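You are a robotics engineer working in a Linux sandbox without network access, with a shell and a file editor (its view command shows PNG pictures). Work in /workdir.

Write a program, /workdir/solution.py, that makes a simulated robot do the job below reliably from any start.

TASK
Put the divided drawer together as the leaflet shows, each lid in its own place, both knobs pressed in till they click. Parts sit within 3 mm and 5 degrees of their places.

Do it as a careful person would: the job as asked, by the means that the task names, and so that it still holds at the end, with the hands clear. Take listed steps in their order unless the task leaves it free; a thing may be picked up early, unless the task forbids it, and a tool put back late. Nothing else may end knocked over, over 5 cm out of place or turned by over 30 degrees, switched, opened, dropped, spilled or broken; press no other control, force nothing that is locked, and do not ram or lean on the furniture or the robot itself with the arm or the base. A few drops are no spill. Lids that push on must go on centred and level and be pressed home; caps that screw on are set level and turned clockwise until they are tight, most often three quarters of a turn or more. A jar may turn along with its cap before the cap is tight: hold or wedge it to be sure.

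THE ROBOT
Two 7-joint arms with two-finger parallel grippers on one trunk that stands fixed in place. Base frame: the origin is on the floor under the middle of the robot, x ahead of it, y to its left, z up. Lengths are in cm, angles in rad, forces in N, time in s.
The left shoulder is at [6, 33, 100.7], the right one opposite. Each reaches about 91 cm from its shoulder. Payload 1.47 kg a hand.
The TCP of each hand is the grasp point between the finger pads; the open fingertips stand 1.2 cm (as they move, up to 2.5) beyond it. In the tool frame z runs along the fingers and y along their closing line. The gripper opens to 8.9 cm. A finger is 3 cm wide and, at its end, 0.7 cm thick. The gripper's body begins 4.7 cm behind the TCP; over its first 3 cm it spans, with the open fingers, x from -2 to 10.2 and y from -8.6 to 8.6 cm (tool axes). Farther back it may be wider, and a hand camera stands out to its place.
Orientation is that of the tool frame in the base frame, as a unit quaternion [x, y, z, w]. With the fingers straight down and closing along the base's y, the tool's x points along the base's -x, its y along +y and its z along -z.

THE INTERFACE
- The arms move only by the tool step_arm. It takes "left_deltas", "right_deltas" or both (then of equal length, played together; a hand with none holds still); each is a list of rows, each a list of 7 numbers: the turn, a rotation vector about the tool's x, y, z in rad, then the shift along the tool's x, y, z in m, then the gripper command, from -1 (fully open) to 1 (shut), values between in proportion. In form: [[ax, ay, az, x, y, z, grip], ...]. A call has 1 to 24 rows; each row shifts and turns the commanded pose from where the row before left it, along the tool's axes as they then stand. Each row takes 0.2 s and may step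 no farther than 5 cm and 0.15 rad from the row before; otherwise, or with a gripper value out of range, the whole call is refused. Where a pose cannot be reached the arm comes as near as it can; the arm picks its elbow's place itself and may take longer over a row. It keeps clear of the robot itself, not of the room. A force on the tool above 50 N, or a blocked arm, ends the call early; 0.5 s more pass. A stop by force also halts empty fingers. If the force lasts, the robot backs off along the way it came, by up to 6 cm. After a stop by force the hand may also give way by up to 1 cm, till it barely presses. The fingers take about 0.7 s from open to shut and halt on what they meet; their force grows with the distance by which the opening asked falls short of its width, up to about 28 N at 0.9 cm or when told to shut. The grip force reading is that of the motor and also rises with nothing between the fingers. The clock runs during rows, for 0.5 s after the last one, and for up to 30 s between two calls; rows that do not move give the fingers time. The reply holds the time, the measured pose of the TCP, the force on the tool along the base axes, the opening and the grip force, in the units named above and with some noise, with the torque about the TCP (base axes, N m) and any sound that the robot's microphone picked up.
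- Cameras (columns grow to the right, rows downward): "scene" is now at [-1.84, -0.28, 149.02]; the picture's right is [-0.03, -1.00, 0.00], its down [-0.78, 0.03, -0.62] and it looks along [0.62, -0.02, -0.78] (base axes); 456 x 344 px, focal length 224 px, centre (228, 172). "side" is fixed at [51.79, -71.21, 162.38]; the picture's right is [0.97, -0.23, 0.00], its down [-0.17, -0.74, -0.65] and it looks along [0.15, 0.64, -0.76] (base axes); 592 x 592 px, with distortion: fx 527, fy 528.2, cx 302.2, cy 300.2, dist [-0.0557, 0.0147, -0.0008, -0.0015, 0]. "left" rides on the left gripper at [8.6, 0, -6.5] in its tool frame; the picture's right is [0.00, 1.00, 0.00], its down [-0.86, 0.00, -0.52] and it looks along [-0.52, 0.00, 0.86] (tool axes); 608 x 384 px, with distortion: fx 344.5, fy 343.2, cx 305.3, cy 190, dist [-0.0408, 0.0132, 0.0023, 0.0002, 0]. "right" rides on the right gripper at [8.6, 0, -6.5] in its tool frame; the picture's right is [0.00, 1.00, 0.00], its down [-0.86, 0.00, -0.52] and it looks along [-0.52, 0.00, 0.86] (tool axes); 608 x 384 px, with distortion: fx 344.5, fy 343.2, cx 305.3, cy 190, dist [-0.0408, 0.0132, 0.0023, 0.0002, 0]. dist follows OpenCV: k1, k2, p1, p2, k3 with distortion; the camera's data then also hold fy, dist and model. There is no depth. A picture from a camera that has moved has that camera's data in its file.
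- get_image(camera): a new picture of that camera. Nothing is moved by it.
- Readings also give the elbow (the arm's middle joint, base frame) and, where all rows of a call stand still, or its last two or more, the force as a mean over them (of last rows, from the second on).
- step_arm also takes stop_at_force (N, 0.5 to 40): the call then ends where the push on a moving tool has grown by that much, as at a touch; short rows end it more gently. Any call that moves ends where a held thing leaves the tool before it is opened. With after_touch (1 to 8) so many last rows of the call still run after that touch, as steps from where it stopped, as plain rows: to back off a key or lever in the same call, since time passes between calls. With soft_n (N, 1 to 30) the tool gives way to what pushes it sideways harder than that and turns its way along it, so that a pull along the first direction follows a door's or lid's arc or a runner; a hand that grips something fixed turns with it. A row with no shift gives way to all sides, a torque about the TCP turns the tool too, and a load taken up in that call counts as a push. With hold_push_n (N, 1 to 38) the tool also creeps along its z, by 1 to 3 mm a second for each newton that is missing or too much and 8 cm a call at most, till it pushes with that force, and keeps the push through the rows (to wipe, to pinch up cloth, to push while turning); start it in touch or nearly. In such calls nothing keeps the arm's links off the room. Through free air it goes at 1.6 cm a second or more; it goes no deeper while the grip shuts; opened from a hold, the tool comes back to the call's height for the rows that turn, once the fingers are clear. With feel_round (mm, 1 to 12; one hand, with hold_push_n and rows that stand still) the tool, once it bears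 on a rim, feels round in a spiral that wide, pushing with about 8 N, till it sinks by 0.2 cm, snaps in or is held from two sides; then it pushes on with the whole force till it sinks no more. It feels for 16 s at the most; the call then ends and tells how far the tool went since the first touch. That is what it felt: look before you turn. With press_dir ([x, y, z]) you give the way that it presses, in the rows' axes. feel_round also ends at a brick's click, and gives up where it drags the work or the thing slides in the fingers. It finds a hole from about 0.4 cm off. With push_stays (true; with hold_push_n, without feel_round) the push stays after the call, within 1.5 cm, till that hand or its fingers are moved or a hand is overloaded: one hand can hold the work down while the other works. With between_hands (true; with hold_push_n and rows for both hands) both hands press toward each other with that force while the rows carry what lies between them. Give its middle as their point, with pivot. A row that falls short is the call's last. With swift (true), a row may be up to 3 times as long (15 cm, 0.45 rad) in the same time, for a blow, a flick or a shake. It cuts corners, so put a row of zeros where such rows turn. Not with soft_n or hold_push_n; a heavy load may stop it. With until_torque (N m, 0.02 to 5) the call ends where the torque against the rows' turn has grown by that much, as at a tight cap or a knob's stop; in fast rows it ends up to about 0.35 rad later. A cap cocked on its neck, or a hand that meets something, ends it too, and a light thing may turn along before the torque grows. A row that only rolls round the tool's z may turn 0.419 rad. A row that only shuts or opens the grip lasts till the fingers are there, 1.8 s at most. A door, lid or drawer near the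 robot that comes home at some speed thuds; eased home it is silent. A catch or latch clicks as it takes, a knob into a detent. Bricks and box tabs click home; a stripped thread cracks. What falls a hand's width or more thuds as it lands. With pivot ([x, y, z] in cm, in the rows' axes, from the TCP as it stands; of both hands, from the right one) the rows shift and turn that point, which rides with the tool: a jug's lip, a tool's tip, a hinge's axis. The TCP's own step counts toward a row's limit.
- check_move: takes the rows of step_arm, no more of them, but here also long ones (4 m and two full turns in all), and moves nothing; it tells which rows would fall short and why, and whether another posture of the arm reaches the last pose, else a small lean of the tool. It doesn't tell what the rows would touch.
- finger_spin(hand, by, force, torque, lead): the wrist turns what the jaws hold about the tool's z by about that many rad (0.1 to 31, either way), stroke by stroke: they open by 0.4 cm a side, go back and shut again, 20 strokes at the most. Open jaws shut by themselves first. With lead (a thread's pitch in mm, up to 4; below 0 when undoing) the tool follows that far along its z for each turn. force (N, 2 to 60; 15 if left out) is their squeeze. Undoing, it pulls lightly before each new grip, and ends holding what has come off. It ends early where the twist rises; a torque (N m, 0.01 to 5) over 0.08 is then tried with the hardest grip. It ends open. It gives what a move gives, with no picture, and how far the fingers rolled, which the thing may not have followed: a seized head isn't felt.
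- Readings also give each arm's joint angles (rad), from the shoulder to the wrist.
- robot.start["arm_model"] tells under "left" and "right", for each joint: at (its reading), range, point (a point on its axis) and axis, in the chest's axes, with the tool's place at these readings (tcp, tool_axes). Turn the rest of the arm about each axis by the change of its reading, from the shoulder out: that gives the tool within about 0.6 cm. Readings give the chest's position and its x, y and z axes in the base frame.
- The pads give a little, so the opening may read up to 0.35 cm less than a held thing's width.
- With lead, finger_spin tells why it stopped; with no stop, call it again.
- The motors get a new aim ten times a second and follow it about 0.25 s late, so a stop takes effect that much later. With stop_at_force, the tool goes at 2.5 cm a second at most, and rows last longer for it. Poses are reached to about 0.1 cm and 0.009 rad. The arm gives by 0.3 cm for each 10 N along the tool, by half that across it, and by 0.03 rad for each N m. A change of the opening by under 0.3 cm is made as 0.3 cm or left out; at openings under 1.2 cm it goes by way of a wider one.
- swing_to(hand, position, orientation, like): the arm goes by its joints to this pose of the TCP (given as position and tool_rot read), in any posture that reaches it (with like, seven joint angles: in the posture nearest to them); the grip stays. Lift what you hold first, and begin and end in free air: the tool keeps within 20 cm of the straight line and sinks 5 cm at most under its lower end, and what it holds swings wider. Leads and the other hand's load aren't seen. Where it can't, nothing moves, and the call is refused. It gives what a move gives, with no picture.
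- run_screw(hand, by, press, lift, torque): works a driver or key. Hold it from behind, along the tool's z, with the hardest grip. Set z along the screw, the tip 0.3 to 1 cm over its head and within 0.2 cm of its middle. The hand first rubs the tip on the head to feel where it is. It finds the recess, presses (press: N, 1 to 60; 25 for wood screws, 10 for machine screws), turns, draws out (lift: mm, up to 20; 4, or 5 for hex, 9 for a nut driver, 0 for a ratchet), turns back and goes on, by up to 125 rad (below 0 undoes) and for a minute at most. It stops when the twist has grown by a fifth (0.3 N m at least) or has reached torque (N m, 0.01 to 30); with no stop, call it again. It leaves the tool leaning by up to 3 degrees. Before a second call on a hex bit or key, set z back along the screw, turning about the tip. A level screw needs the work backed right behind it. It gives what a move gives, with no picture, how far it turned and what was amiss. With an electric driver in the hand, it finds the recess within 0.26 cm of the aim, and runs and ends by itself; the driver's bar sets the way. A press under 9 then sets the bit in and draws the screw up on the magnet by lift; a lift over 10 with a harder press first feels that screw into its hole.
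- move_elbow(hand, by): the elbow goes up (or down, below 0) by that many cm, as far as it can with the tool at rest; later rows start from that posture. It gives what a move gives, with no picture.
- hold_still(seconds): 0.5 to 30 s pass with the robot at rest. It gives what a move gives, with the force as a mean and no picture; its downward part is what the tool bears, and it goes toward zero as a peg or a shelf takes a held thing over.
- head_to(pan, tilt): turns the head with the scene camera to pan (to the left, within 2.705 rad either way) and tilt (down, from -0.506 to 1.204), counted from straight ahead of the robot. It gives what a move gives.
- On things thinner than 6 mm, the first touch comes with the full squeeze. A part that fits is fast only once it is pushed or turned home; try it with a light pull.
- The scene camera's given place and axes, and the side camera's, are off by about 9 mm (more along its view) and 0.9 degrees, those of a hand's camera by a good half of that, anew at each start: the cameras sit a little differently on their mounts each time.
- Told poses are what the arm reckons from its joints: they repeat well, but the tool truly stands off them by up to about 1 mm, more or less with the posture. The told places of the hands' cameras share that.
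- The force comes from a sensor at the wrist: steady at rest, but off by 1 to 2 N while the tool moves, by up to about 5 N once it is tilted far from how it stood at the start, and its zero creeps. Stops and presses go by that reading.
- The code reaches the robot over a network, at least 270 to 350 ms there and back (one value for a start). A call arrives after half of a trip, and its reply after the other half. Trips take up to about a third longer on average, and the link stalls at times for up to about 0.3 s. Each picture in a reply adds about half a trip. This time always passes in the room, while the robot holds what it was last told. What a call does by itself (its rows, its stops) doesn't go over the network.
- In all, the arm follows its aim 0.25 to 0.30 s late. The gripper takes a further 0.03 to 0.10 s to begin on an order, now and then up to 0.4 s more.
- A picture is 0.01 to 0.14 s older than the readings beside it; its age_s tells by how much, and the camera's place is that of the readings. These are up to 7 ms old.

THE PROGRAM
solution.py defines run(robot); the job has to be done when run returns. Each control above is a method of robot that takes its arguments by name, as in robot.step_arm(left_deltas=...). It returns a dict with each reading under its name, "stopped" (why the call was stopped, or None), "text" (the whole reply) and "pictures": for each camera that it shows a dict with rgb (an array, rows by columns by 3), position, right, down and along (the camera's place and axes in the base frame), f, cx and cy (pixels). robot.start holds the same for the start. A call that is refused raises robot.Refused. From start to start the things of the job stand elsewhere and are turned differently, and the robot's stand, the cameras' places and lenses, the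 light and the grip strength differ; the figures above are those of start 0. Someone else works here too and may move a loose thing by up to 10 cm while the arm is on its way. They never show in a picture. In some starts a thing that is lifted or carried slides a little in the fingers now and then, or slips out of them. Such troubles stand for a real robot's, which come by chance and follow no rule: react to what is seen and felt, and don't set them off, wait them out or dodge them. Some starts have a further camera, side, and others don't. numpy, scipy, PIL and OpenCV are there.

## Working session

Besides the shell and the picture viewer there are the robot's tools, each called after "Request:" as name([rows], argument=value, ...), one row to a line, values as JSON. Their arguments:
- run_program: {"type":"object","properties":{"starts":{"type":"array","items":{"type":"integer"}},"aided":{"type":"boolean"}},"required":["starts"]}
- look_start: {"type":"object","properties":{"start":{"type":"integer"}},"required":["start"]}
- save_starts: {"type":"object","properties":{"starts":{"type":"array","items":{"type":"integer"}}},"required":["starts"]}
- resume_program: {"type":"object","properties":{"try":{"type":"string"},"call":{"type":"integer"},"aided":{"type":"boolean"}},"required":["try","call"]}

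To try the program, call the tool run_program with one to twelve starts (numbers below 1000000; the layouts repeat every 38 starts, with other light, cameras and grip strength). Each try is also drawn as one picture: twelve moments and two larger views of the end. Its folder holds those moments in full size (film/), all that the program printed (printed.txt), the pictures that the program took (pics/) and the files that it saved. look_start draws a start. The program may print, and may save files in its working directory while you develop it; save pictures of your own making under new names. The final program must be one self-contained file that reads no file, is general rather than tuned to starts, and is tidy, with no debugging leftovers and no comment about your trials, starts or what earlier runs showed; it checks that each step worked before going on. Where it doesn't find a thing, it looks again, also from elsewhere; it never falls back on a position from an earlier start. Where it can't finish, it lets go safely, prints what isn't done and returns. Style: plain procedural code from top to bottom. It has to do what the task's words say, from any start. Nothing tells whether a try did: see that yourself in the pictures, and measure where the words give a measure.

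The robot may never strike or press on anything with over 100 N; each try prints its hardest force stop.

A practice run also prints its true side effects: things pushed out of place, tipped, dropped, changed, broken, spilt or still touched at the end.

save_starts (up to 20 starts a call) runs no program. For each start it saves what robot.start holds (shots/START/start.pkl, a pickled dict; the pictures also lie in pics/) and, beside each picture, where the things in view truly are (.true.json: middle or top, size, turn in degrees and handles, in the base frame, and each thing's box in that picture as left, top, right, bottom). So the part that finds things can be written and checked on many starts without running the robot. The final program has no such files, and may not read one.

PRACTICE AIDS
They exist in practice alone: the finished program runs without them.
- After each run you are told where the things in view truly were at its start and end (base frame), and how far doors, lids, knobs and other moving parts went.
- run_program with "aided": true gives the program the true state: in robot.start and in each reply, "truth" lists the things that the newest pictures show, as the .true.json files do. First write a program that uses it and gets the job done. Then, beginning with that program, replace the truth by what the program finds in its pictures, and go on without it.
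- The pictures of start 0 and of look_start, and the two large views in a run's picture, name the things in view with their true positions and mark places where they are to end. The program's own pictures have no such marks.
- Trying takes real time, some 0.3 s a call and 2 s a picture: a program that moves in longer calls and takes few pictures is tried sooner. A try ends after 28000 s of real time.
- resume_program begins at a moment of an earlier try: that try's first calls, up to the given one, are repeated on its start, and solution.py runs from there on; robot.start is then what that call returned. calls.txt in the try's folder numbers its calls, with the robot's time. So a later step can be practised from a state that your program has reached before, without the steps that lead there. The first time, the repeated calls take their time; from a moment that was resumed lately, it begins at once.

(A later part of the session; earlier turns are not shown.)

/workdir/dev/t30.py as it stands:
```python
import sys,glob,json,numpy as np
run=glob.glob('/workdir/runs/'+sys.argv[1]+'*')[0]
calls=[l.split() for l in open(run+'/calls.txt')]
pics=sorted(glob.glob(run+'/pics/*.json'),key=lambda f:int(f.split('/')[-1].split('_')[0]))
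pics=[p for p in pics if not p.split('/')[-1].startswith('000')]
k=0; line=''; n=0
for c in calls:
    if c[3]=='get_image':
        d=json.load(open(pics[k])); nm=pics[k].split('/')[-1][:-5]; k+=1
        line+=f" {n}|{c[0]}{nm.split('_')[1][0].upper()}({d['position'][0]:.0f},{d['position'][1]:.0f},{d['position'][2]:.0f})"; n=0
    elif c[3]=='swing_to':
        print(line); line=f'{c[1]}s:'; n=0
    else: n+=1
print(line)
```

Request:
run_program(starts=[543,544,545,546,547,548,549,550,551,552,553,554])

```text
start 543: the program ran to its end; ended at 1554 s after 778 calls; force stops 0; side effects: none; picture: runs/057_start543/film.png
truly, at the start (base frame, cm): drawer bottom middle [67.6, -5.8, 74.5], turned 93.0 degrees; left drawer side middle [62.7, 23.5, 78.1], turned -90.0 degrees; right drawer side middle [65.7, -21.5, 78.1], turned -90.0 degrees; drawer back middle [62.0, 37.0, 77.6], turned 0.0 degrees; oak drawer front middle [62.0, 42.0, 78.1], turned 0.0 degrees; long divider middle [62.0, 32.5, 76.6], turned 0.0 degrees; long divider middle [62.0, 28.0, 76.6], turned 0.0 degrees; short divider middle [65.0, -26.0, 76.6], turned 0.0 degrees; short divider middle [65.0, -30.5, 76.6], turned 0.0 degrees; short divider middle [65.0, -35.0, 76.6], turned 0.0 degrees; short divider middle [65.0, -39.5, 76.6], turned 0.0 degrees; walnut lid middle [49.5, -35.0, 75.3], turned 11.0 degrees; maple lid middle [50.9, -44.7, 75.3], turned -121.0 degrees; cherry lid middle [48.6, -4.3, 75.3], turned -118.0 degrees; walnut knob middle [48.1, -12.9, 76.9], turned -90.0 degrees; walnut knob middle [48.1, -18.1, 76.9], turned -90.0 degrees
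truly, at the end (base frame, cm): drawer bottom middle [64.1, 6.3, 74.5], turned 90.0 degrees; left drawer side middle [64.5, 19.5, 77.5], turned -90.0 degrees; right drawer side middle [64.4, -7.0, 77.5], turned -91.0 degrees; drawer back middle [71.8, 6.2, 78.0], turned -90.0 degrees; oak drawer front middle [55.2, 6.4, 77.5], turned -90.0 degrees; long divider middle [66.3, 6.3, 77.0], turned -90.0 degrees; long divider middle [61.1, 6.3, 77.0], turned -90.0 degrees; short divider middle [63.7, 14.1, 77.0], turned 0.0 degrees; short divider middle [63.7, 8.9, 77.0], turned 0.0 degrees; short divider middle [63.7, 3.7, 77.0], turned 0.0 degrees; short divider middle [63.7, -1.5, 77.0], turned 0.0 degrees; walnut lid middle [63.8, 11.5, 79.6], turned 0.0 degrees; maple lid middle [63.7, 6.3, 79.6], turned -91.0 degrees; cherry lid middle [63.7, 1.1, 79.6], turned 180.0 degrees; walnut knob middle [53.5, 1.2, 77.8], turned -90.0 degrees; walnut knob middle [53.5, 11.6, 77.8], turned -90.0 degrees
The drawer is put together.

start 544: the program ran to its end; ended at 1674 s after 810 calls; force stops 0; side effects: none; picture: runs/057_start544/film.png
truly, at the start (base frame, cm): drawer bottom middle [54.3, 15.6, 74.5], turned 6.0 degrees; left drawer side middle [47.7, 28.5, 78.1], turned -90.0 degrees; right drawer side middle [50.7, -16.5, 78.1], turned -90.0 degrees; drawer back middle [47.0, 42.0, 77.6], turned 0.0 degrees; oak drawer front middle [47.0, 47.0, 78.1], turned 0.0 degrees; long divider middle [47.0, 37.5, 76.6], turned 0.0 degrees; long divider middle [47.0, 33.0, 76.6], turned 0.0 degrees; short divider middle [50.0, -21.0, 76.6], turned 0.0 degrees; short divider middle [50.0, -25.5, 76.6], turned 0.0 degrees; short divider middle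 [50.0, -30.0, 76.6], turned 0.0 degrees; short divider middle [50.0, -34.5, 76.6], turned 0.0 degrees; walnut lid middle [35.5, -25.6, 75.3], turned 115.0 degrees; maple lid middle [35.7, -39.1, 75.3], turned 173.0 degrees; cherry lid middle [45.9, -47.2, 75.3], turned 149.0 degrees; walnut knob middle [33.1, -7.9, 76.9], turned -90.0 degrees; walnut knob middle [33.1, -13.1, 76.9], turned -90.0 degrees
truly, at the end (base frame, cm): drawer bottom middle [49.6, 10.3, 74.5], turned -87.0 degrees; left drawer side middle [49.1, 23.5, 77.5], turned -87.0 degrees; right drawer side middle [50.6, -3.0, 77.5], turned -87.0 degrees; drawer back middle [57.2, 10.6, 78.0], turned -87.0 degrees; oak drawer front middle [40.6, 9.8, 77.5], turned -87.0 degrees; long divider middle [51.7, 10.4, 77.0], turned -87.0 degrees; long divider middle [46.5, 10.1, 77.0], turned -87.0 degrees; short divider middle [48.7, 18.0, 77.0], turned 3.0 degrees; short divider middle [49.0, 12.8, 77.0], turned 3.0 degrees; short divider middle [49.3, 7.7, 77.0], turned 3.0 degrees; short divider middle [49.6, 2.5, 77.0], turned 3.0 degrees; walnut lid middle [48.8, 15.4, 79.6], turned -177.0 degrees; maple lid middle [49.1, 10.3, 79.6], turned -87.0 degrees; cherry lid middle [49.4, 5.1, 79.6], turned -87.0 degrees; walnut knob middle [38.7, 14.9, 77.8], turned -87.0 degrees; walnut knob middle [39.3, 4.5, 77.8], turned -87.0 degrees
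The drawer is put together.

start 545: the program ran to its end; ended at 1582 s after 788 calls; force stops 0; side effects: none; picture: runs/057_start545/film.png
truly, at the start (base frame, cm): drawer bottom middle [76.3, 5.4, 74.5], turned -71.0 degrees; left drawer side middle [67.7, 28.5, 78.1], turned -90.0 degrees; right drawer side middle [70.7, -16.5, 78.1], turned -90.0 degrees; drawer back middle [67.0, 42.0, 77.6], turned 0.0 degrees; oak drawer front middle [67.0, 47.0, 78.1], turned 0.0 degrees; long divider middle [67.0, 37.5, 76.6], turned 0.0 degrees; long divider middle [67.0, 33.0, 76.6], turned 0.0 degrees; short divider middle [70.0, -21.0, 76.6], turned 0.0 degrees; short divider middle [70.0, -25.5, 76.6], turned 0.0 degrees; short divider middle [70.0, -30.0, 76.6], turned 0.0 degrees; short divider middle [70.0, -34.5, 76.6], turned 0.0 degrees; walnut lid middle [55.6, -31.8, 75.3], turned 154.0 degrees; maple lid middle [60.8, -43.0, 75.3], turned -98.0 degrees; cherry lid middle [59.3, 16.0, 75.3], turned -84.0 degrees; walnut knob middle [53.1, -7.9, 76.9], turned -90.0 degrees; walnut knob middle [53.1, -13.1, 76.9], turned -90.0 degrees
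truly, at the end (base frame, cm): drawer bottom middle [69.4, 10.3, 74.5], turned -92.0 degrees; left drawer side middle [70.1, 23.6, 77.5], turned -92.0 degrees; right drawer side middle [69.2, -2.9, 77.5], turned -92.0 degrees; drawer back middle [77.0, 10.1, 78.0], turned -92.0 degrees; oak drawer front middle [60.5, 10.7, 77.5], turned -92.0 degrees; long divider middle [71.6, 10.3, 77.0], turned -92.0 degrees; long divider middle [66.4, 10.4, 77.0], turned -92.0 degrees; short divider middle [69.3, 18.2, 77.0], turned -2.0 degrees; short divider middle [69.1, 13.0, 77.0], turned -2.0 degrees; short divider middle [68.9, 7.8, 77.0], turned -2.0 degrees; short divider middle [68.7, 2.6, 77.0], turned -2.0 degrees; walnut lid middle [69.2, 15.6, 79.6], turned 178.0 degrees; maple lid middle [69.0, 10.3, 79.6], turned -92.0 degrees; cherry lid middle [68.8, 5.2, 79.6], turned -92.0 degrees; walnut knob middle [58.6, 5.5, 77.8], turned -92.0 degrees; walnut knob middle [59.0, 15.9, 77.8], turned -92.0 degrees
The drawer is put together.

start 546: the program ran to its end; ended at 1518 s after 741 calls; force stops 0; side effects: none; picture: runs/057_start546/film.png
truly, at the start (base frame, cm): drawer bottom middle [62.6, 8.3, 74.5], turned 80.0 degrees; left drawer side middle [62.7, 28.5, 78.1], turned -90.0 degrees; right drawer side middle [65.7, -16.5, 78.1], turned -90.0 degrees; drawer back middle [62.0, 42.0, 77.6], turned 0.0 degrees; oak drawer front middle [62.0, 47.0, 78.1], turned 0.0 degrees; long divider middle [62.0, 37.5, 76.6], turned 0.0 degrees; long divider middle [62.0, 33.0, 76.6], turned 0.0 degrees; short divider middle [65.0, -21.0, 76.6], turned 0.0 degrees; short divider middle [65.0, -25.5, 76.6], turned 0.0 degrees; short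 divider middle [65.0, -30.0, 76.6], turned 0.0 degrees; short divider middle [65.0, -34.5, 76.6], turned 0.0 degrees; walnut lid middle [47.3, -24.8, 75.3], turned 8.0 degrees; maple lid middle [47.2, -44.9, 75.3], turned -38.0 degrees; cherry lid middle [50.6, -34.9, 75.3], turned 96.0 degrees; walnut knob middle [48.1, -7.9, 76.9], turned -90.0 degrees; walnut knob middle [48.1, -13.1, 76.9], turned -90.0 degrees
truly, at the end (base frame, cm): drawer bottom middle [64.2, 10.3, 74.5], turned 93.0 degrees; left drawer side middle [63.6, 23.6, 77.5], turned -87.0 degrees; right drawer side middle [65.3, -2.9, 77.5], turned -87.0 degrees; drawer back middle [71.8, 10.8, 78.0], turned -87.0 degrees; oak drawer front middle [55.2, 9.8, 77.5], turned -87.0 degrees; long divider middle [66.4, 10.4, 77.0], turned -87.0 degrees; long divider middle [61.2, 10.1, 77.0], turned -87.0 degrees; short divider middle [63.3, 18.1, 77.0], turned 3.0 degrees; short divider middle [63.6, 12.9, 77.0], turned 3.0 degrees; short divider middle [63.9, 7.7, 77.0], turned 3.0 degrees; short divider middle [64.2, 2.5, 77.0], turned 4.0 degrees; walnut lid middle [63.4, 15.5, 79.6], turned 3.0 degrees; maple lid middle [63.8, 10.3, 79.6], turned 3.0 degrees; cherry lid middle [64.1, 5.1, 79.6], turned 93.0 degrees; walnut knob middle [53.9, 4.5, 77.8], turned -87.0 degrees; walnut knob middle [53.2, 14.9, 77.8], turned -87.0 degrees
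The drawer is put together.

start 547: the program ran to its end; ended at 1638 s after 798 calls; force stops 0; side effects: none; picture: runs/057_start547/film.png
truly, at the start (base frame, cm): drawer bottom middle [69.6, 3.7, 74.5], turned -95.0 degrees; left drawer side middle [62.7, 23.5, 78.1], turned -90.0 degrees; right drawer side middle [65.7, -21.5, 78.1], turned -90.0 degrees; drawer back middle [62.0, 37.0, 77.6], turned 0.0 degrees; oak drawer front middle [62.0, 42.0, 78.1], turned 0.0 degrees; long divider middle [62.0, 32.5, 76.6], turned 0.0 degrees; long divider middle [62.0, 28.0, 76.6], turned 0.0 degrees; short divider middle [65.0, -26.0, 76.6], turned 0.0 degrees; short divider middle [65.0, -30.5, 76.6], turned 0.0 degrees; short divider middle [65.0, -35.0, 76.6], turned 0.0 degrees; short divider middle [65.0, -39.5, 76.6], turned 0.0 degrees; walnut lid middle [46.2, -4.0, 75.3], turned -11.0 degrees; maple lid middle [63.4, -49.0, 75.3], turned -53.0 degrees; cherry lid middle [50.9, 4.0, 75.3], turned 153.0 degrees; walnut knob middle [48.1, -12.9, 76.9], turned -90.0 degrees; walnut knob middle [48.1, -18.1, 76.9], turned -90.0 degrees
truly, at the end (base frame, cm): drawer bottom middle [64.2, 5.7, 74.5], turned -88.0 degrees; left drawer side middle [64.1, 19.0, 77.5], turned -88.0 degrees; right drawer side middle [64.9, -7.5, 77.5], turned -88.0 degrees; drawer back middle [71.9, 5.9, 78.0], turned -88.0 degrees; oak drawer front middle [55.3, 5.5, 77.5], turned -88.0 degrees; long divider middle [66.5, 5.7, 77.0], turned -88.0 degrees; long divider middle [61.3, 5.6, 77.0], turned -88.0 degrees; short divider middle [63.6, 13.5, 77.0], turned 2.0 degrees; short divider middle [63.8, 8.3, 77.0], turned 2.0 degrees; short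 divider middle [63.9, 3.1, 77.0], turned 2.0 degrees; short divider middle [64.1, -2.1, 77.0], turned 2.0 degrees; walnut lid middle [63.7, 10.9, 79.6], turned -88.0 degrees; maple lid middle [63.8, 5.7, 79.6], turned 2.0 degrees; cherry lid middle [64.0, 0.4, 79.6], turned 91.0 degrees; walnut knob middle [53.8, 0.2, 77.8], turned -88.0 degrees; walnut knob middle [53.5, 10.6, 77.8], turned -88.0 degrees
The drawer is put together.

start 548: the program ran to its end; ended at 1659 s after 820 calls; force stops 0; side effects: none; picture: runs/057_start548/film.png
truly, at the start (base frame, cm): drawer bottom middle [74.9, 14.1, 74.5], turned -103.0 degrees; left drawer side middle [72.7, 38.5, 78.1], turned -90.0 degrees; right drawer side middle [75.7, -6.5, 78.1], turned -90.0 degrees; drawer back middle [72.0, 52.0, 77.6], turned 0.0 degrees; oak drawer front middle [72.0, 57.0, 78.1], turned 0.0 degrees; long divider middle [72.0, 47.5, 76.6], turned 0.0 degrees; long divider middle [72.0, 43.0, 76.6], turned 0.0 degrees; short divider middle [75.0, -11.0, 76.6], turned 0.0 degrees; short divider middle [75.0, -15.5, 76.6], turned 0.0 degrees; short divider middle [75.0, -20.0, 76.6], turned 0.0 degrees; short divider middle [75.0, -24.5, 76.6], turned 0.0 degrees; walnut lid middle [64.7, -33.4, 75.3], turned 112.0 degrees; maple lid middle [78.6, -37.5, 75.3], turned 55.0 degrees; cherry lid middle [59.3, 28.0, 75.3], turned -178.0 degrees; walnut knob middle [58.1, 2.1, 76.9], turned -90.0 degrees; walnut knob middle [58.1, -3.1, 76.9], turned -90.0 degrees
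truly, at the end (base frame, cm): drawer bottom middle [74.7, 20.3, 74.5], turned -89.0 degrees; left drawer side middle [74.6, 33.5, 77.5], turned -89.0 degrees; right drawer side middle [75.2, 7.0, 77.5], turned -89.0 degrees; drawer back middle [82.3, 20.4, 78.0], turned -89.0 degrees; oak drawer front middle [65.7, 20.1, 77.5], turned -89.0 degrees; long divider middle [76.9, 20.3, 77.0], turned -89.0 degrees; long divider middle [71.7, 20.2, 77.0], turned -89.0 degrees; short divider middle [74.1, 28.1, 77.0], turned 1.0 degrees; short divider middle [74.2, 22.9, 77.0], turned -179.0 degrees; short divider middle [74.3, 17.7, 77.0], turned 1.0 degrees; short divider middle [74.4, 12.5, 77.0], turned 1.0 degrees; walnut lid middle [74.1, 25.5, 79.6], turned -179.0 degrees; maple lid middle [74.2, 20.3, 79.6], turned 91.0 degrees; cherry lid middle [74.4, 15.1, 79.6], turned -179.0 degrees; walnut knob middle [64.0, 25.3, 77.8], turned -89.0 degrees; walnut knob middle [64.2, 14.9, 77.8], turned -89.0 degrees
The drawer is put together.

start 549: the program ran to its end; ended at 1552 s after 763 calls; force stops 0; side effects: none; picture: runs/057_start549/film.png
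truly, at the start (base frame, cm): drawer bottom middle [55.5, 11.8, 74.5], turned -72.0 degrees; left drawer side middle [57.7, 38.5, 78.1], turned -90.0 degrees; right drawer side middle [60.7, -6.5, 78.1], turned -90.0 degrees; drawer back middle [57.0, 52.0, 77.6], turned 0.0 degrees; oak drawer front middle [57.0, 57.0, 78.1], turned 0.0 degrees; long divider middle [57.0, 47.5, 76.6], turned 0.0 degrees; long divider middle [57.0, 43.0, 76.6], turned 0.0 degrees; short divider middle [60.0, -11.0, 76.6], turned 0.0 degrees; short divider middle [60.0, -15.5, 76.6], turned 0.0 degrees; short divider middle [60.0, -20.0, 76.6], turned 0.0 degrees; short divider middle [60.0, -24.5, 76.6], turned 0.0 degrees; walnut lid middle [47.4, -18.4, 75.3], turned 173.0 degrees; maple lid middle [61.9, -38.6, 75.3], turned -11.0 degrees; cherry lid middle [40.3, -11.8, 75.3], turned -95.0 degrees; walnut knob middle [43.1, 2.1, 76.9], turned -90.0 degrees; walnut knob middle [43.1, -3.1, 76.9], turned -90.0 degrees
truly, at the end (base frame, cm): drawer bottom middle [59.2, 20.3, 74.5], turned -91.0 degrees; left drawer side middle [59.7, 33.6, 77.5], turned -91.0 degrees; right drawer side middle [59.2, 7.1, 77.5], turned -91.0 degrees; drawer back middle [66.8, 20.2, 78.0], turned -91.0 degrees; oak drawer front middle [50.2, 20.5, 77.5], turned -91.0 degrees; long divider middle [61.4, 20.3, 77.0], turned -91.0 degrees; long divider middle [56.2, 20.4, 77.0], turned -91.0 degrees; short divider middle [58.9, 28.2, 77.0], turned -1.0 degrees; short divider middle [58.8, 23.0, 77.0], turned -1.0 degrees; short divider middle [58.7, 17.8, 77.0], turned -1.0 degrees; short divider middle [58.6, 12.6, 77.0], turned -1.0 degrees; walnut lid middle [58.9, 25.6, 79.6], turned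 179.0 degrees; maple lid middle [58.8, 20.4, 79.6], turned 89.0 degrees; cherry lid middle [58.7, 15.2, 79.6], turned -1.0 degrees; walnut knob middle [48.6, 25.8, 77.8], turned -91.0 degrees; walnut knob middle [48.4, 15.4, 77.8], turned -91.0 degrees
The drawer is put together.

start 550: the program ran to its end; ended at 1530 s after 751 calls; force stops 0; side effects: none; picture: runs/057_start550/film.png
truly, at the start (base frame, cm): drawer bottom middle [59.6, 7.5, 74.5], turned 155.0 degrees; left drawer side middle [62.7, 23.5, 78.1], turned -90.0 degrees; right drawer side middle [65.7, -21.5, 78.1], turned -90.0 degrees; drawer back middle [62.0, 37.0, 77.6], turned 0.0 degrees; oak drawer front middle [62.0, 42.0, 78.1], turned 0.0 degrees; long divider middle [62.0, 32.5, 76.6], turned 0.0 degrees; long divider middle [62.0, 28.0, 76.6], turned 0.0 degrees; short divider middle [65.0, -26.0, 76.6], turned 0.0 degrees; short divider middle [65.0, -30.5, 76.6], turned 0.0 degrees; short divider middle [65.0, -35.0, 76.6], turned 0.0 degrees; short divider middle [65.0, -39.5, 76.6], turned 0.0 degrees; walnut lid middle [68.2, -53.6, 75.3], turned 86.0 degrees; maple lid middle [48.6, -38.3, 75.3], turned 24.0 degrees; cherry lid middle [50.8, -25.9, 75.3], turned -156.0 degrees; walnut knob middle [48.1, -12.9, 76.9], turned -90.0 degrees; walnut knob middle [48.1, -18.1, 76.9], turned -90.0 degrees
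truly, at the end (base frame, cm): drawer bottom middle [64.2, 5.6, 74.5], turned 92.0 degrees; left drawer side middle [63.9, 18.9, 77.5], turned -88.0 degrees; right drawer side middle [65.0, -7.6, 77.5], turned -88.0 degrees; drawer back middle [71.9, 5.9, 78.0], turned -88.0 degrees; oak drawer front middle [55.3, 5.3, 77.5], turned -88.0 degrees; long divider middle [66.4, 5.7, 77.0], turned -88.0 degrees; long divider middle [61.2, 5.5, 77.0], turned -88.0 degrees; short divider middle [63.5, 13.4, 77.0], turned 2.0 degrees; short divider middle [63.7, 8.2, 77.0], turned 2.0 degrees; short divider middle [63.9, 3.0, 77.0], turned 2.0 degrees; short divider middle [64.1, -2.2, 77.0], turned 2.0 degrees; walnut lid middle [63.6, 10.8, 79.6], turned 92.0 degrees; maple lid middle [63.8, 5.6, 79.6], turned 2.0 degrees; cherry lid middle [64.1, 0.4, 79.6], turned -177.0 degrees; walnut knob middle [53.8, 0.0, 77.8], turned -88.0 degrees; walnut knob middle [53.4, 10.4, 77.8], turned -88.0 degrees
The drawer is put together.

start 551: the program ran to its end; ended at 1931 s after 886 calls; force stops 0; side effects: none; picture: runs/057_start551/film.png
truly, at the start (base frame, cm): drawer bottom middle [75.2, 1.8, 74.5], turned -172.0 degrees; left drawer side middle [72.7, 23.5, 78.1], turned -90.0 degrees; right drawer side middle [75.7, -21.5, 78.1], turned -90.0 degrees; drawer back middle [72.0, 37.0, 77.6], turned 0.0 degrees; oak drawer front middle [72.0, 42.0, 78.1], turned 0.0 degrees; long divider middle [72.0, 32.5, 76.6], turned 0.0 degrees; long divider middle [72.0, 28.0, 76.6], turned 0.0 degrees; short divider middle [75.0, -26.0, 76.6], turned 0.0 degrees; short divider middle [75.0, -30.5, 76.6], turned 0.0 degrees; short divider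 middle [75.0, -35.0, 76.6], turned 0.0 degrees; short divider middle [75.0, -39.5, 76.6], turned 0.0 degrees; walnut lid middle [69.8, -12.8, 75.3], turned -107.0 degrees; maple lid middle [58.5, -27.1, 75.3], turned -8.0 degrees; cherry lid middle [71.4, -51.4, 75.3], turned -112.0 degrees; walnut knob middle [58.1, -12.9, 76.9], turned -90.0 degrees; walnut knob middle [58.1, -18.1, 76.9], turned -90.0 degrees
truly, at the end (base frame, cm): drawer bottom middle [74.4, 5.2, 74.5], turned 90.0 degrees; left drawer side middle [74.8, 18.5, 77.5], turned -90.0 degrees; right drawer side middle [74.6, -8.0, 77.5], turned -90.0 degrees; drawer back middle [82.0, 5.2, 78.0], turned -90.0 degrees; oak drawer front middle [65.4, 5.3, 77.5], turned -90.0 degrees; long divider middle [76.6, 5.2, 77.0], turned -90.0 degrees; long divider middle [71.4, 5.3, 77.0], turned -90.0 degrees; short divider middle [74.0, 13.0, 77.0], turned 0.0 degrees; short divider middle [74.0, 7.8, 77.0], turned 0.0 degrees; short divider middle [74.0, 2.6, 77.0], turned 0.0 degrees; short divider middle [73.9, -2.6, 77.0], turned 0.0 degrees; walnut lid middle [74.0, 10.4, 79.6], turned -90.0 degrees; maple lid middle [74.0, 5.3, 79.6], turned 0.0 degrees; cherry lid middle [74.0, 0.1, 79.6], turned -90.0 degrees; walnut knob middle [63.7, 0.1, 77.8], turned -90.0 degrees; walnut knob middle [63.8, 10.5, 77.8], turned -90.0 degrees
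The drawer is put together.

start 552: the program ran to its end; ended at 1580 s after 764 calls; force stops 0; side effects: none; picture: runs/057_start552/film.png
truly, at the start (base frame, cm): drawer bottom middle [41.6, 9.8, 74.5], turned 96.0 degrees; left drawer side middle [47.7, 28.5, 78.1], turned -90.0 degrees; right drawer side middle [50.7, -16.5, 78.1], turned -90.0 degrees; drawer back middle [47.0, 42.0, 77.6], turned 0.0 degrees; oak drawer front middle [47.0, 47.0, 78.1], turned 0.0 degrees; long divider middle [47.0, 37.5, 76.6], turned 0.0 degrees; long divider middle [47.0, 33.0, 76.6], turned 0.0 degrees; short divider middle [50.0, -21.0, 76.6], turned 0.0 degrees; short divider middle [50.0, -25.5, 76.6], turned 0.0 degrees; short divider middle [50.0, -30.0, 76.6], turned 0.0 degrees; short divider middle [50.0, -34.5, 76.6], turned 0.0 degrees; walnut lid middle [35.8, -38.1, 75.3], turned 59.0 degrees; maple lid middle [58.4, -44.8, 75.3], turned -165.0 degrees; cherry lid middle [56.1, -8.4, 75.3], turned 150.0 degrees; walnut knob middle [33.1, -7.9, 76.9], turned -90.0 degrees; walnut knob middle [33.1, -13.1, 76.9], turned -90.0 degrees
truly, at the end (base frame, cm): drawer bottom middle [48.9, 10.6, 74.5], turned 91.0 degrees; left drawer side middle [48.8, 23.8, 77.5], turned -89.0 degrees; right drawer side middle [49.5, -2.7, 77.5], turned -89.0 degrees; drawer back middle [56.5, 10.8, 78.0], turned -89.0 degrees; oak drawer front middle [40.0, 10.4, 77.5], turned -89.0 degrees; long divider middle [51.1, 10.6, 77.0], turned -89.0 degrees; long divider middle [45.9, 10.5, 77.0], turned -89.0 degrees; short divider middle [48.3, 18.4, 77.0], turned 2.0 degrees; short divider middle [48.4, 13.2, 77.0], turned 2.0 degrees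; short divider middle [48.6, 8.0, 77.0], turned 2.0 degrees; short divider middle [48.7, 2.8, 77.0], turned 2.0 degrees; walnut lid middle [48.4, 15.8, 79.6], turned -179.0 degrees; maple lid middle [48.5, 10.6, 79.6], turned -89.0 degrees; cherry lid middle [48.6, 5.4, 79.6], turned -178.0 degrees; walnut knob middle [38.4, 5.1, 77.8], turned -89.0 degrees; walnut knob middle [38.2, 15.5, 77.8], turned -89.0 degrees
The drawer is put together.

start 553: the program ran to its end; ended at 1603 s after 784 calls; force stops 0; side effects: none; picture: runs/057_start553/film.png
truly, at the start (base frame, cm): drawer bottom middle [62.2, 10.1, 74.5], turned 153.0 degrees; left drawer side middle [62.7, 28.5, 78.1], turned -90.0 degrees; right drawer side middle [65.7, -16.5, 78.1], turned -90.0 degrees; drawer back middle [62.0, 42.0, 77.6], turned 0.0 degrees; oak drawer front middle [62.0, 47.0, 78.1], turned 0.0 degrees; long divider middle [62.0, 37.5, 76.6], turned 0.0 degrees; long divider middle [62.0, 33.0, 76.6], turned 0.0 degrees; short divider middle [65.0, -21.0, 76.6], turned 0.0 degrees; short divider middle [65.0, -25.5, 76.6], turned 0.0 degrees; short divider middle [65.0, -30.0, 76.6], turned 0.0 degrees; short divider middle [65.0, -34.5, 76.6], turned 0.0 degrees; walnut lid middle [62.2, -43.6, 75.3], turned 125.0 degrees; maple lid middle [54.4, -43.1, 75.3], turned -180.0 degrees; cherry lid middle [45.3, -28.9, 75.3], turned -45.0 degrees; walnut knob middle [48.1, -7.9, 76.9], turned -90.0 degrees; walnut knob middle [48.1, -13.1, 76.9], turned -90.0 degrees
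truly, at the end (base frame, cm): drawer bottom middle [64.5, 10.5, 74.5], turned 91.0 degrees; left drawer side middle [64.6, 23.8, 77.5], turned -89.0 degrees; right drawer side middle [64.9, -2.7, 77.5], turned -89.0 degrees; drawer back middle [72.1, 10.6, 78.0], turned -89.0 degrees; oak drawer front middle [55.5, 10.4, 77.5], turned -89.0 degrees; long divider middle [66.7, 10.5, 77.0], turned -89.0 degrees; long divider middle [61.5, 10.5, 77.0], turned -89.0 degrees; short divider middle [64.0, 18.3, 77.0], turned 1.0 degrees; short divider middle [64.0, 13.1, 77.0], turned 1.0 degrees; short divider middle [64.1, 7.9, 77.0], turned 1.0 degrees; short divider middle [64.2, 2.7, 77.0], turned 1.0 degrees; walnut lid middle [64.0, 15.7, 79.6], turned -179.0 degrees; maple lid middle [64.1, 10.5, 79.6], turned -179.0 degrees; cherry lid middle [64.1, 5.3, 79.6], turned -89.0 degrees; walnut knob middle [53.9, 5.2, 77.8], turned -89.0 degrees; walnut knob middle [53.8, 15.6, 77.8], turned -89.0 degrees
The drawer is put together.

start 554: the program ran to its end; ended at 2222 s after 1054 calls; force stops 0; side effects: none; picture: runs/057_start554/film.png
truly, at the start (base frame, cm): drawer bottom middle [80.3, 5.8, 74.5], turned -99.0 degrees; left drawer side middle [67.7, 28.5, 78.1], turned -90.0 degrees; right drawer side middle [70.7, -16.5, 78.1], turned -90.0 degrees; drawer back middle [67.0, 42.0, 77.6], turned 0.0 degrees; oak drawer front middle [67.0, 47.0, 78.1], turned 0.0 degrees; long divider middle [67.0, 37.5, 76.6], turned 0.0 degrees; long divider middle [67.0, 33.0, 76.6], turned 0.0 degrees; short divider middle [70.0, -21.0, 76.6], turned 0.0 degrees; short divider middle [70.0, -25.5, 76.6], turned 0.0 degrees; short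 divider middle [70.0, -30.0, 76.6], turned 0.0 degrees; short divider middle [70.0, -34.5, 76.6], turned 0.0 degrees; walnut lid middle [54.5, 6.3, 75.3], turned 65.0 degrees; maple lid middle [56.6, -22.8, 75.3], turned 65.0 degrees; cherry lid middle [63.9, 8.2, 75.3], turned 45.0 degrees; walnut knob middle [53.1, -7.9, 76.9], turned -90.0 degrees; walnut knob middle [53.1, -13.1, 76.9], turned -90.0 degrees
truly, at the end (base frame, cm): drawer bottom middle [69.3, 10.4, 74.5], turned -90.0 degrees; left drawer side middle [69.7, 23.7, 77.5], turned -91.0 degrees; right drawer side middle [69.5, -2.8, 77.5], turned -91.0 degrees; drawer back middle [77.0, 10.3, 78.0], turned -90.0 degrees; oak drawer front middle [60.4, 10.5, 77.5], turned -90.0 degrees; long divider middle [71.5, 10.4, 77.0], turned -90.0 degrees; long divider middle [66.3, 10.4, 77.0], turned -90.0 degrees; short divider middle [69.0, 18.2, 77.0], turned -1.0 degrees; short divider middle [68.9, 13.0, 77.0], turned -1.0 degrees; short divider middle [68.9, 7.8, 77.0], turned -1.0 degrees; short divider middle [68.9, 2.6, 77.0], turned -1.0 degrees; walnut lid middle [69.0, 15.6, 79.6], turned -1.0 degrees; maple lid middle [69.0, 10.5, 79.6], turned 90.0 degrees; cherry lid middle [68.9, 5.2, 79.6], turned -1.0 degrees; walnut knob middle [58.7, 5.3, 77.8], turned -90.0 degrees; walnut knob middle [58.8, 15.7, 77.8], turned -90.0 degrees
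The drawer is put together.
```

```bash
cd /workdir; cat > dev/t31.py <<'EOF'
import numpy as np,sys
# order: bottom, left, right, back, front, long x2, short x4, walnut, maple, cherry, knobs x2 (x y pairs)
D={543:"64.1 6.3 64.5 19.5 64.4 -7.0 71.8 6.2 55.2 6.4 66.3 6.3 61.1 6.3 63.7 14.1 63.7 8.9 63.7 3.7 63.7 -1.5 63.8 11.5 63.7 6.3 63.7 1.1 53.5 1.2 53.5 11.6",
544:"49.6 10.3 49.1 23.5 50.6 -3.0 57.2 10.6 40.6 9.8 51.7 10.4 46.5 10.1 48.7 18.0 49.0 12.8 49.3 7.7 49.6 2.5 48.8 15.4 49.1 10.3 49.4 5.1 39.3 4.5 38.7 14.9",
545:"69.4 10.3 70.1 23.6 69.2 -2.9 77.0 10.1 60.5 10.7 71.6 10.3 66.4 10.4 69.3 18.2 69.1 13.0 68.9 7.8 68.7 2.6 69.2 15.6 69.0 10.3 68.8 5.2 58.6 5.5 59.0 15.9",
546:"64.2 10.3 63.6 23.6 65.3 -2.9 71.8 10.8 55.2 9.8 66.4 10.4 61.2 10.1 63.3 18.1 63.6 12.9 63.9 7.7 64.2 2.5 63.4 15.5 63.8 10.3 64.1 5.1 53.9 4.5 53.2 14.9",
547:"64.2 5.7 64.1 19.0 64.9 -7.5 71.9 5.9 55.3 5.5 66.5 5.7 61.3 5.6 63.6 13.5 63.8 8.3 63.9 3.1 64.1 -2.1 63.7 10.9 63.8 5.7 64.0 0.4 53.8 0.2 53.5 10.6",
548:"74.7 20.3 74.6 33.5 75.2 7.0 82.3 20.4 65.7 20.1 76.9 20.3 71.7 20.2 74.1 28.1 74.2 22.9 74.3 17.7 74.4 12.5 74.1 25.5 74.2 20.3 74.4 15.1 64.2 14.9 64.0 25.3",
549:"59.2 20.3 59.7 33.6 59.2 7.1 66.8 20.2 50.2 20.5 61.4 20.3 56.2 20.4 58.9 28.2 58.8 23.0 58.7 17.8 58.6 12.6 58.9 25.6 58.8 20.4 58.7 15.2 48.4 15.4 48.6 25.8",
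550:"64.2 5.6 63.9 18.9 65.0 -7.6 71.9 5.9 55.3 5.3 66.4 5.7 61.2 5.5 63.5 13.4 63.7 8.2 63.9 3.0 64.1 -2.2 63.6 10.8 63.8 5.6 64.1 0.4 53.8 0.0 53.4 10.4",
551:"74.4 5.2 74.8 18.5 74.6 -8.0 82.0 5.2 65.4 5.3 76.6 5.2 71.4 5.3 74.0 13.0 74.0 7.8 74.0 2.6 73.9 -2.6 74.0 10.4 74.0 5.3 74.0 0.1 63.7 0.1 63.8 10.5",
552:"48.9 10.6 48.8 23.8 49.5 -2.7 56.5 10.8 40.0 10.4 51.1 10.6 45.9 10.5 48.3 18.4 48.4 13.2 48.6 8.0 48.7 2.8 48.4 15.8 48.5 10.6 48.6 5.4 38.4 5.1 38.2 15.5",
553:"64.5 10.5 64.6 23.8 64.9 -2.7 72.1 10.6 55.5 10.4 66.7 10.5 61.5 10.5 64.0 18.3 64.0 13.1 64.1 7.9 64.2 2.7 64.0 15.7 64.1 10.5 64.1 5.3 53.9 5.2 53.8 15.6",
554:"69.3 10.4 69.7 23.7 69.5 -2.8 77.0 10.3 60.4 10.5 71.5 10.4 66.3 10.4 69.0 18.2 68.9 13.0 68.9 7.8 68.9 2.6 69.0 15.6 69.0 10.5 68.9 5.2 58.7 5.3 58.8 15.7"}
try: exec(open('/workdir/dev/t31b.py').read())
except FileNotFoundError: pass
M=-0.4
N=np.array([[0,0],[.25,13.25],[.25,-13.25],[7.63,0],[-8.95,0],[M+2.6,0],[M-2.6,0],[M,7.8],[M,2.6],[M,-2.6],[M,-7.8],[M,5.2],[M,0],[M,-5.2],[-10.62,-5.2],[-10.62,5.2]])
for k,s in D.items():
    P=np.array(s.split(),float).reshape(-1,2); p=(P-P.mean(0))@[1,1j]; n=(N-N.mean(0))@[1,1j]
    r=np.sum(p*n.conj()); r/=abs(r); q=p/r; e=np.abs((q-q[0])-(n-n[0]))
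    print(k,'worst offset from its place, going by the bottom: %.2f cm'%e.max(), 'part',e.argmax())
EOF
python3 dev/t31.py; grep -n "^MIDDLE\|^INNER\|^PITCH\|^WALL\|^ROWS\|^FRONT" src/20_models.py
for s in 543 544 545 546 547 548 549 550 551 552 553 554; do echo -n "$s: "; python3 dev/t30.py 057_start$s | awk 'NR>7{printf "%d ", NF-1}'; echo; done
```

```text
543 worst offset from its place, going by the bottom: 0.14 cm part 2
544 worst offset from its place, going by the bottom: 0.13 cm part 11
545 worst offset from its place, going by the bottom: 0.10 cm part 4
546 worst offset from its place, going by the bottom: 0.10 cm part 15
547 worst offset from its place, going by the bottom: 0.12 cm part 5
548 worst offset from its place, going by the bottom: 0.10 cm part 12
549 worst offset from its place, going by the bottom: 0.13 cm part 15
550 worst offset from its place, going by the bottom: 0.09 cm part 13
551 worst offset from its place, going by the bottom: 0.10 cm part 13
552 worst offset from its place, going by the bottom: 0.06 cm part 2
553 worst offset from its place, going by the bottom: 0.07 cm part 8
554 worst offset from its place, going by the bottom: 0.14 cm part 12
5:PITCH = 5.2
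6:INNER_WIDTH, INNER_DEPTH = 25.4, 15.0
8:WALL, FRONT_WALL, DIVIDER = 1.1, 1.8, 0.6
11:MIDDLE = -0.55
13:ROWS = PITCH * np.array([-0.5, 0.5])
543: 9 6 7 7 7 7 10 8 8 7 7 6 6 6 1 5 5 0 0 
544: 3 9 6 6 8 11 7 7 7 7 8 7 6 7 6 1 5 5 0 
545: 2 3 3 6 6 7 8 7 7 7 7 7 7 6 6 6 1 5 0 5 0 0 
546: 6 6 7 8 7 7 7 7 7 7 6 6 6 1 5 5 0 0 
547: 4 5 6 6 8 7 7 7 9 7 7 7 6 6 6 1 5 5 0 0 
548: 2 10 6 6 7 8 7 9 7 2 7 8 7 6 6 7 5 5 0 
549: 2 6 6 6 8 7 8 7 8 10 8 8 6 6 6 1 5 5 0 
550: 6 6 7 7 7 7 7 7 8 7 6 6 6 1 5 5 0 
551: 5 1 0 1 1 1 1 8 7 6 6 7 7 7 7 9 7 7 7 6 6 6 1 5 5 0 0 
552: 6 6 7 8 7 7 8 7 7 7 6 6 6 2 5 5 0 
553: 3 5 6 6 8 7 7 7 9 8 7 8 6 6 6 1 5 5 0 0 
554: 5 8 6 2 7 0 3 2 2 3 2 6 7 7 7 7 7 9 2 7 4 8 9 6 2 4 1 6 8 4 7 5 0 5 0 0 
```

```bash
cd /workdir; python3 dev/t30.py 057_start554 | tail -n +8 | cut -c1-330; echo; python3 dev/t30.py 057_start548 | sed -n 14,18p | cut -c1-330;  python3 dev/t30.py 057_start545 | tail -7 | cut -c1-330; python3 dev/t30.py 057_start551 | sed -n 8,16p | cut -c1-330
```

```text
135.0s: 1|51R(60,-26,116) 1|53R(72,-44,116) 1|55R(72,-10,116) 3|59R(58,14,89) 5|65R(58,14,84)
195.3s: 2|78L(70,2,89) 5|84L(70,2,84) 8|93L(81,6,110) 7|101L(70,7,110) 6|108L(76,6,110) 9|118L(59,10,110) 6|125L(60,10,110) 7|133L(59,10,110)
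348.7s: 2|138L(76,29,92) 5|144L(76,29,87) 2|147L(67,30,97) 1|149L(67,24,97) 1|151L(67,24,88) 6|158L(66,9,107)
399.3s: 1|163R(79,-17,92) 5|169R(79,-17,87)
424.6s: 2|177R(59,-14,111) 1|179R(69,-1,110) 2|182R(72,-22,110) 3|186R(78,-15,89) 5|192R(78,-15,84) 3|196R(46,14,100) 1|198L(73,25,107)
502.6s:
532.0s: 1|220R(60,-9,111) 1|222R(65,2,111) 2|225R(69,-19,110)
557.9s: 1|229L(68,8,114) 1|231L(66,8,107)
571.7s: 1|236R(77,-8,92) 5|242R(77,-8,87)
597.1s: 2|250R(57,-10,111) 1|252R(66,3,110) 1|254R(70,-18,110)
623.3s: 1|258L(68,8,115) 1|260L(66,9,107)
637.1s: 1|265R(77,-8,92) 5|271R(77,-8,87) 2|274R(67,-10,98) 1|276R(67,-4,98) 1|278R(67,-4,88) 6|285R(65,13,107)
688.0s: 1|290L(76,42,91) 5|296L(76,42,86) 2|299L(61,17,96) 1|301L(61,-9,97) 1|303L(66,2,97) 1|305L(66,2,94) 27|333L(66,9,107)
779.5s: 2|338L(76,47,92) 5|344L(76,47,87) 2|347L(49,18,97) 1|349L(49,-11,97) 1|351L(49,2,98) 1|353L(49,2,95) 31|385L(65,9,107)
881.9s: 3|391L(76,33,89) 5|397L(76,33,84) 2|400L(52,17,94) 1|402L(52,-9,94) 1|404L(55,2,94) 1|406L(55,2,91) 20|427L(66,9,107)
964.3s: 3|433L(75,38,89) 5|439L(76,38,84) 2|442L(56,17,94) 1|444L(56,-9,94) 1|446L(60,2,94) 1|448L(60,2,91) 20|469L(66,9,107)
1048.2s: 2|475R(78,-21,91) 5|481R(78,-22,86) 2|484R(70,13,96) 1|486R(60,13,96) 1|488R(65,18,96) 1|490R(65,18,93) 37|528R(65,13,107)
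1157.0s: 3|534R(79,-26,89) 5|540R(79,-26,85) 2|543R(72,8,95) 1|545R(61,8,95) 1|547R(71,8,95) 1|549R(61,8,95) 1|551R(66,13,95) 1|553R(66,13,92) 41|595R(65,13,107)
1280.5s: 3|601R(79,-30,89) 5|607R(79,-30,84)
1310.3s: 2|615R(57,-2,111) 1|617R(61,9,111) 1|619R(67,-12,110) 3|623R(79,-5,88) 5|629R(79,-5,83) 2|632R(65,-11,101) 1|634L(68,7,106)
1381.5s: 7|652L(50,36,111) 1|654L(60,47,110) 1|656L(61,26,110) 1|658L(68,8,115)
1433.1s: 3|664L(57,45,89) 5|670L(57,45,84) 2|673L(61,13,94) 1|675L(71,12,94) 1|677L(66,8,94) 1|679L(66,8,91) 25|705L(66,8,87) 17|723L(65,9,107)
1552.3s: 2|729R(79,-35,90) 5|735R(79,-35,84) 2|738R(71,-2,95) 1|740R(61,-2,94) 1|742R(71,-2,95) 1|744R(61,-2,95) 1|746R(66,2,95) 1|748R(66,2,93) 44|793R(65,13,107)
1678.2s: 3|799R(64,-27,90) 5|805R(64,-27,84) 2|808R(63,6,93) 2|811R(66,10,90) 1|813R(66,10,89) 4|818R(65,13,107)
1724.9s: 3|824R(64,-32,91) 5|830R(64,-32,86)
1751.2s: 2|838R(57,-25,110) 1|840R(51,-32,107) 1|842R(60,-22,107) 1|844R(61,-41,107)
1783.6s: 1|848L(67,8,115)
1795.1s: 2|854R(64,-32,91) 5|860R(64,-32,86) 2|863R(61,11,95) 2|866R(65,16,92) 1|868R(65,16,90) 4|873R(65,13,107)
1842.0s: 2|879L(67,54,89) 5|885L(67,54,84) 2|888L(63,9,93) 2|891L(66,5,90) 1|893L(66,5,89) 2|896L(66,5,89) 2|899L(66,5,89) 4|904R(67,14,115)
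1905.2s: 7|914L(56,32,110) 1|916L(49,32,107) 1|918L(59,41,106) 2|921L(59,22,106)
1958.0s: 3|927L(64,32,89) 5|933L(64,32,84) 2|936L(63,9,93) 2|939L(66,5,90) 1|941L(66,5,88) 4|946L(66,9,107) 8|955L(79,9,115)
2028.2s: 2|961R(59,-8,91) 5|967R(59,-8,86) 2|970R(63,2,93) 2|973R(63,5,86) 16|990R(73,10,108)
2095.2s:
2127.4s: 2|1010R(59,-13,91) 5|1016R(59,-13,86) 2|1019R(64,12,93) 2|1022R(64,16,86) 13|1036R(73,10,108)
2188.0s:
2220.4s:

615.8s: 3|280L(81,43,89) 5|286L(81,43,84) 2|289L(57,27,94) 1|291L(57,1,94) 1|293L(61,11,94) 1|295L(61,11,91) 21|317L(71,19,107)
699.1s: 3|323L(81,47,89) 5|329L(81,47,84) 2|332L(61,27,94) 1|334L(61,1,95) 1|336L(66,11,94) 1|338L(66,11,92) 20|359L(71,19,107) 3|363L(76,-11,93) 5|369L(76,-11,88)
819.9s: 3|382L(62,55,89) 5|388L(62,55,84) 2|391L(66,33,94) 1|393L(77,33,94) 1|395L(72,28,94) 1|397L(72,28,91) 42|440L(71,19,107)
938.8s: 2|446R(82,-15,90) 5|452R(82,-15,85)
982.9s: 2|465L(67,-12,91) 5|471L(67,-12,86) 2|474L(75,28,96) 1|476L(65,27,96) 1|478L(70,23,96) 1|480L(70,23,94) 40|521L(71,19,107)
1313.5s: 3|659R(66,-21,90) 5|665R(66,-21,84) 2|668R(64,0,93) 2|671R(67,5,90) 1|673R(67,5,89) 4|678R(65,13,107)
1359.9s: 7|689L(78,9,115)
1391.8s: 2|695R(59,-8,91) 5|701R(59,-8,86) 2|704R(63,2,93) 2|707R(64,5,86) 16|724R(73,10,108)
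1455.5s:
1487.3s: 2|744R(59,-13,91) 5|750R(59,-13,86) 2|753R(64,12,93) 2|756R(64,16,86) 13|770R(73,10,108)
1548.5s:
1580.5s:
138.3s: 1|52R(65,-30,116) 1|54R(77,-48,116) 1|56R(77,-15,116) 3|60R(78,-15,89) 5|66R(78,-15,84)
195.6s: 1|77L(75,2,110)
208.2s:
231.7s: 1|88L(75,8,110)
264.5s: 1|98R(69,-2,110)
297.8s: 1|108L(72,6,110)
327.5s: 1|118R(73,-1,110)
339.4s: 7|128L(79,5,110) 6|135L(84,7,110) 7|143L(75,4,110) 6|150L(83,5,110) 7|158L(64,5,110) 7|166L(64,6,109) 6|173L(65,5,110) 7|181L(64,5,110)
518.9s: 2|186L(81,24,92) 5|192L(81,23,87) 2|195L(72,25,97) 9|205L(63,5,110) 1|207L(56,47,111) 1|209L(66,58,110) 1|211L(69,38,110)
```

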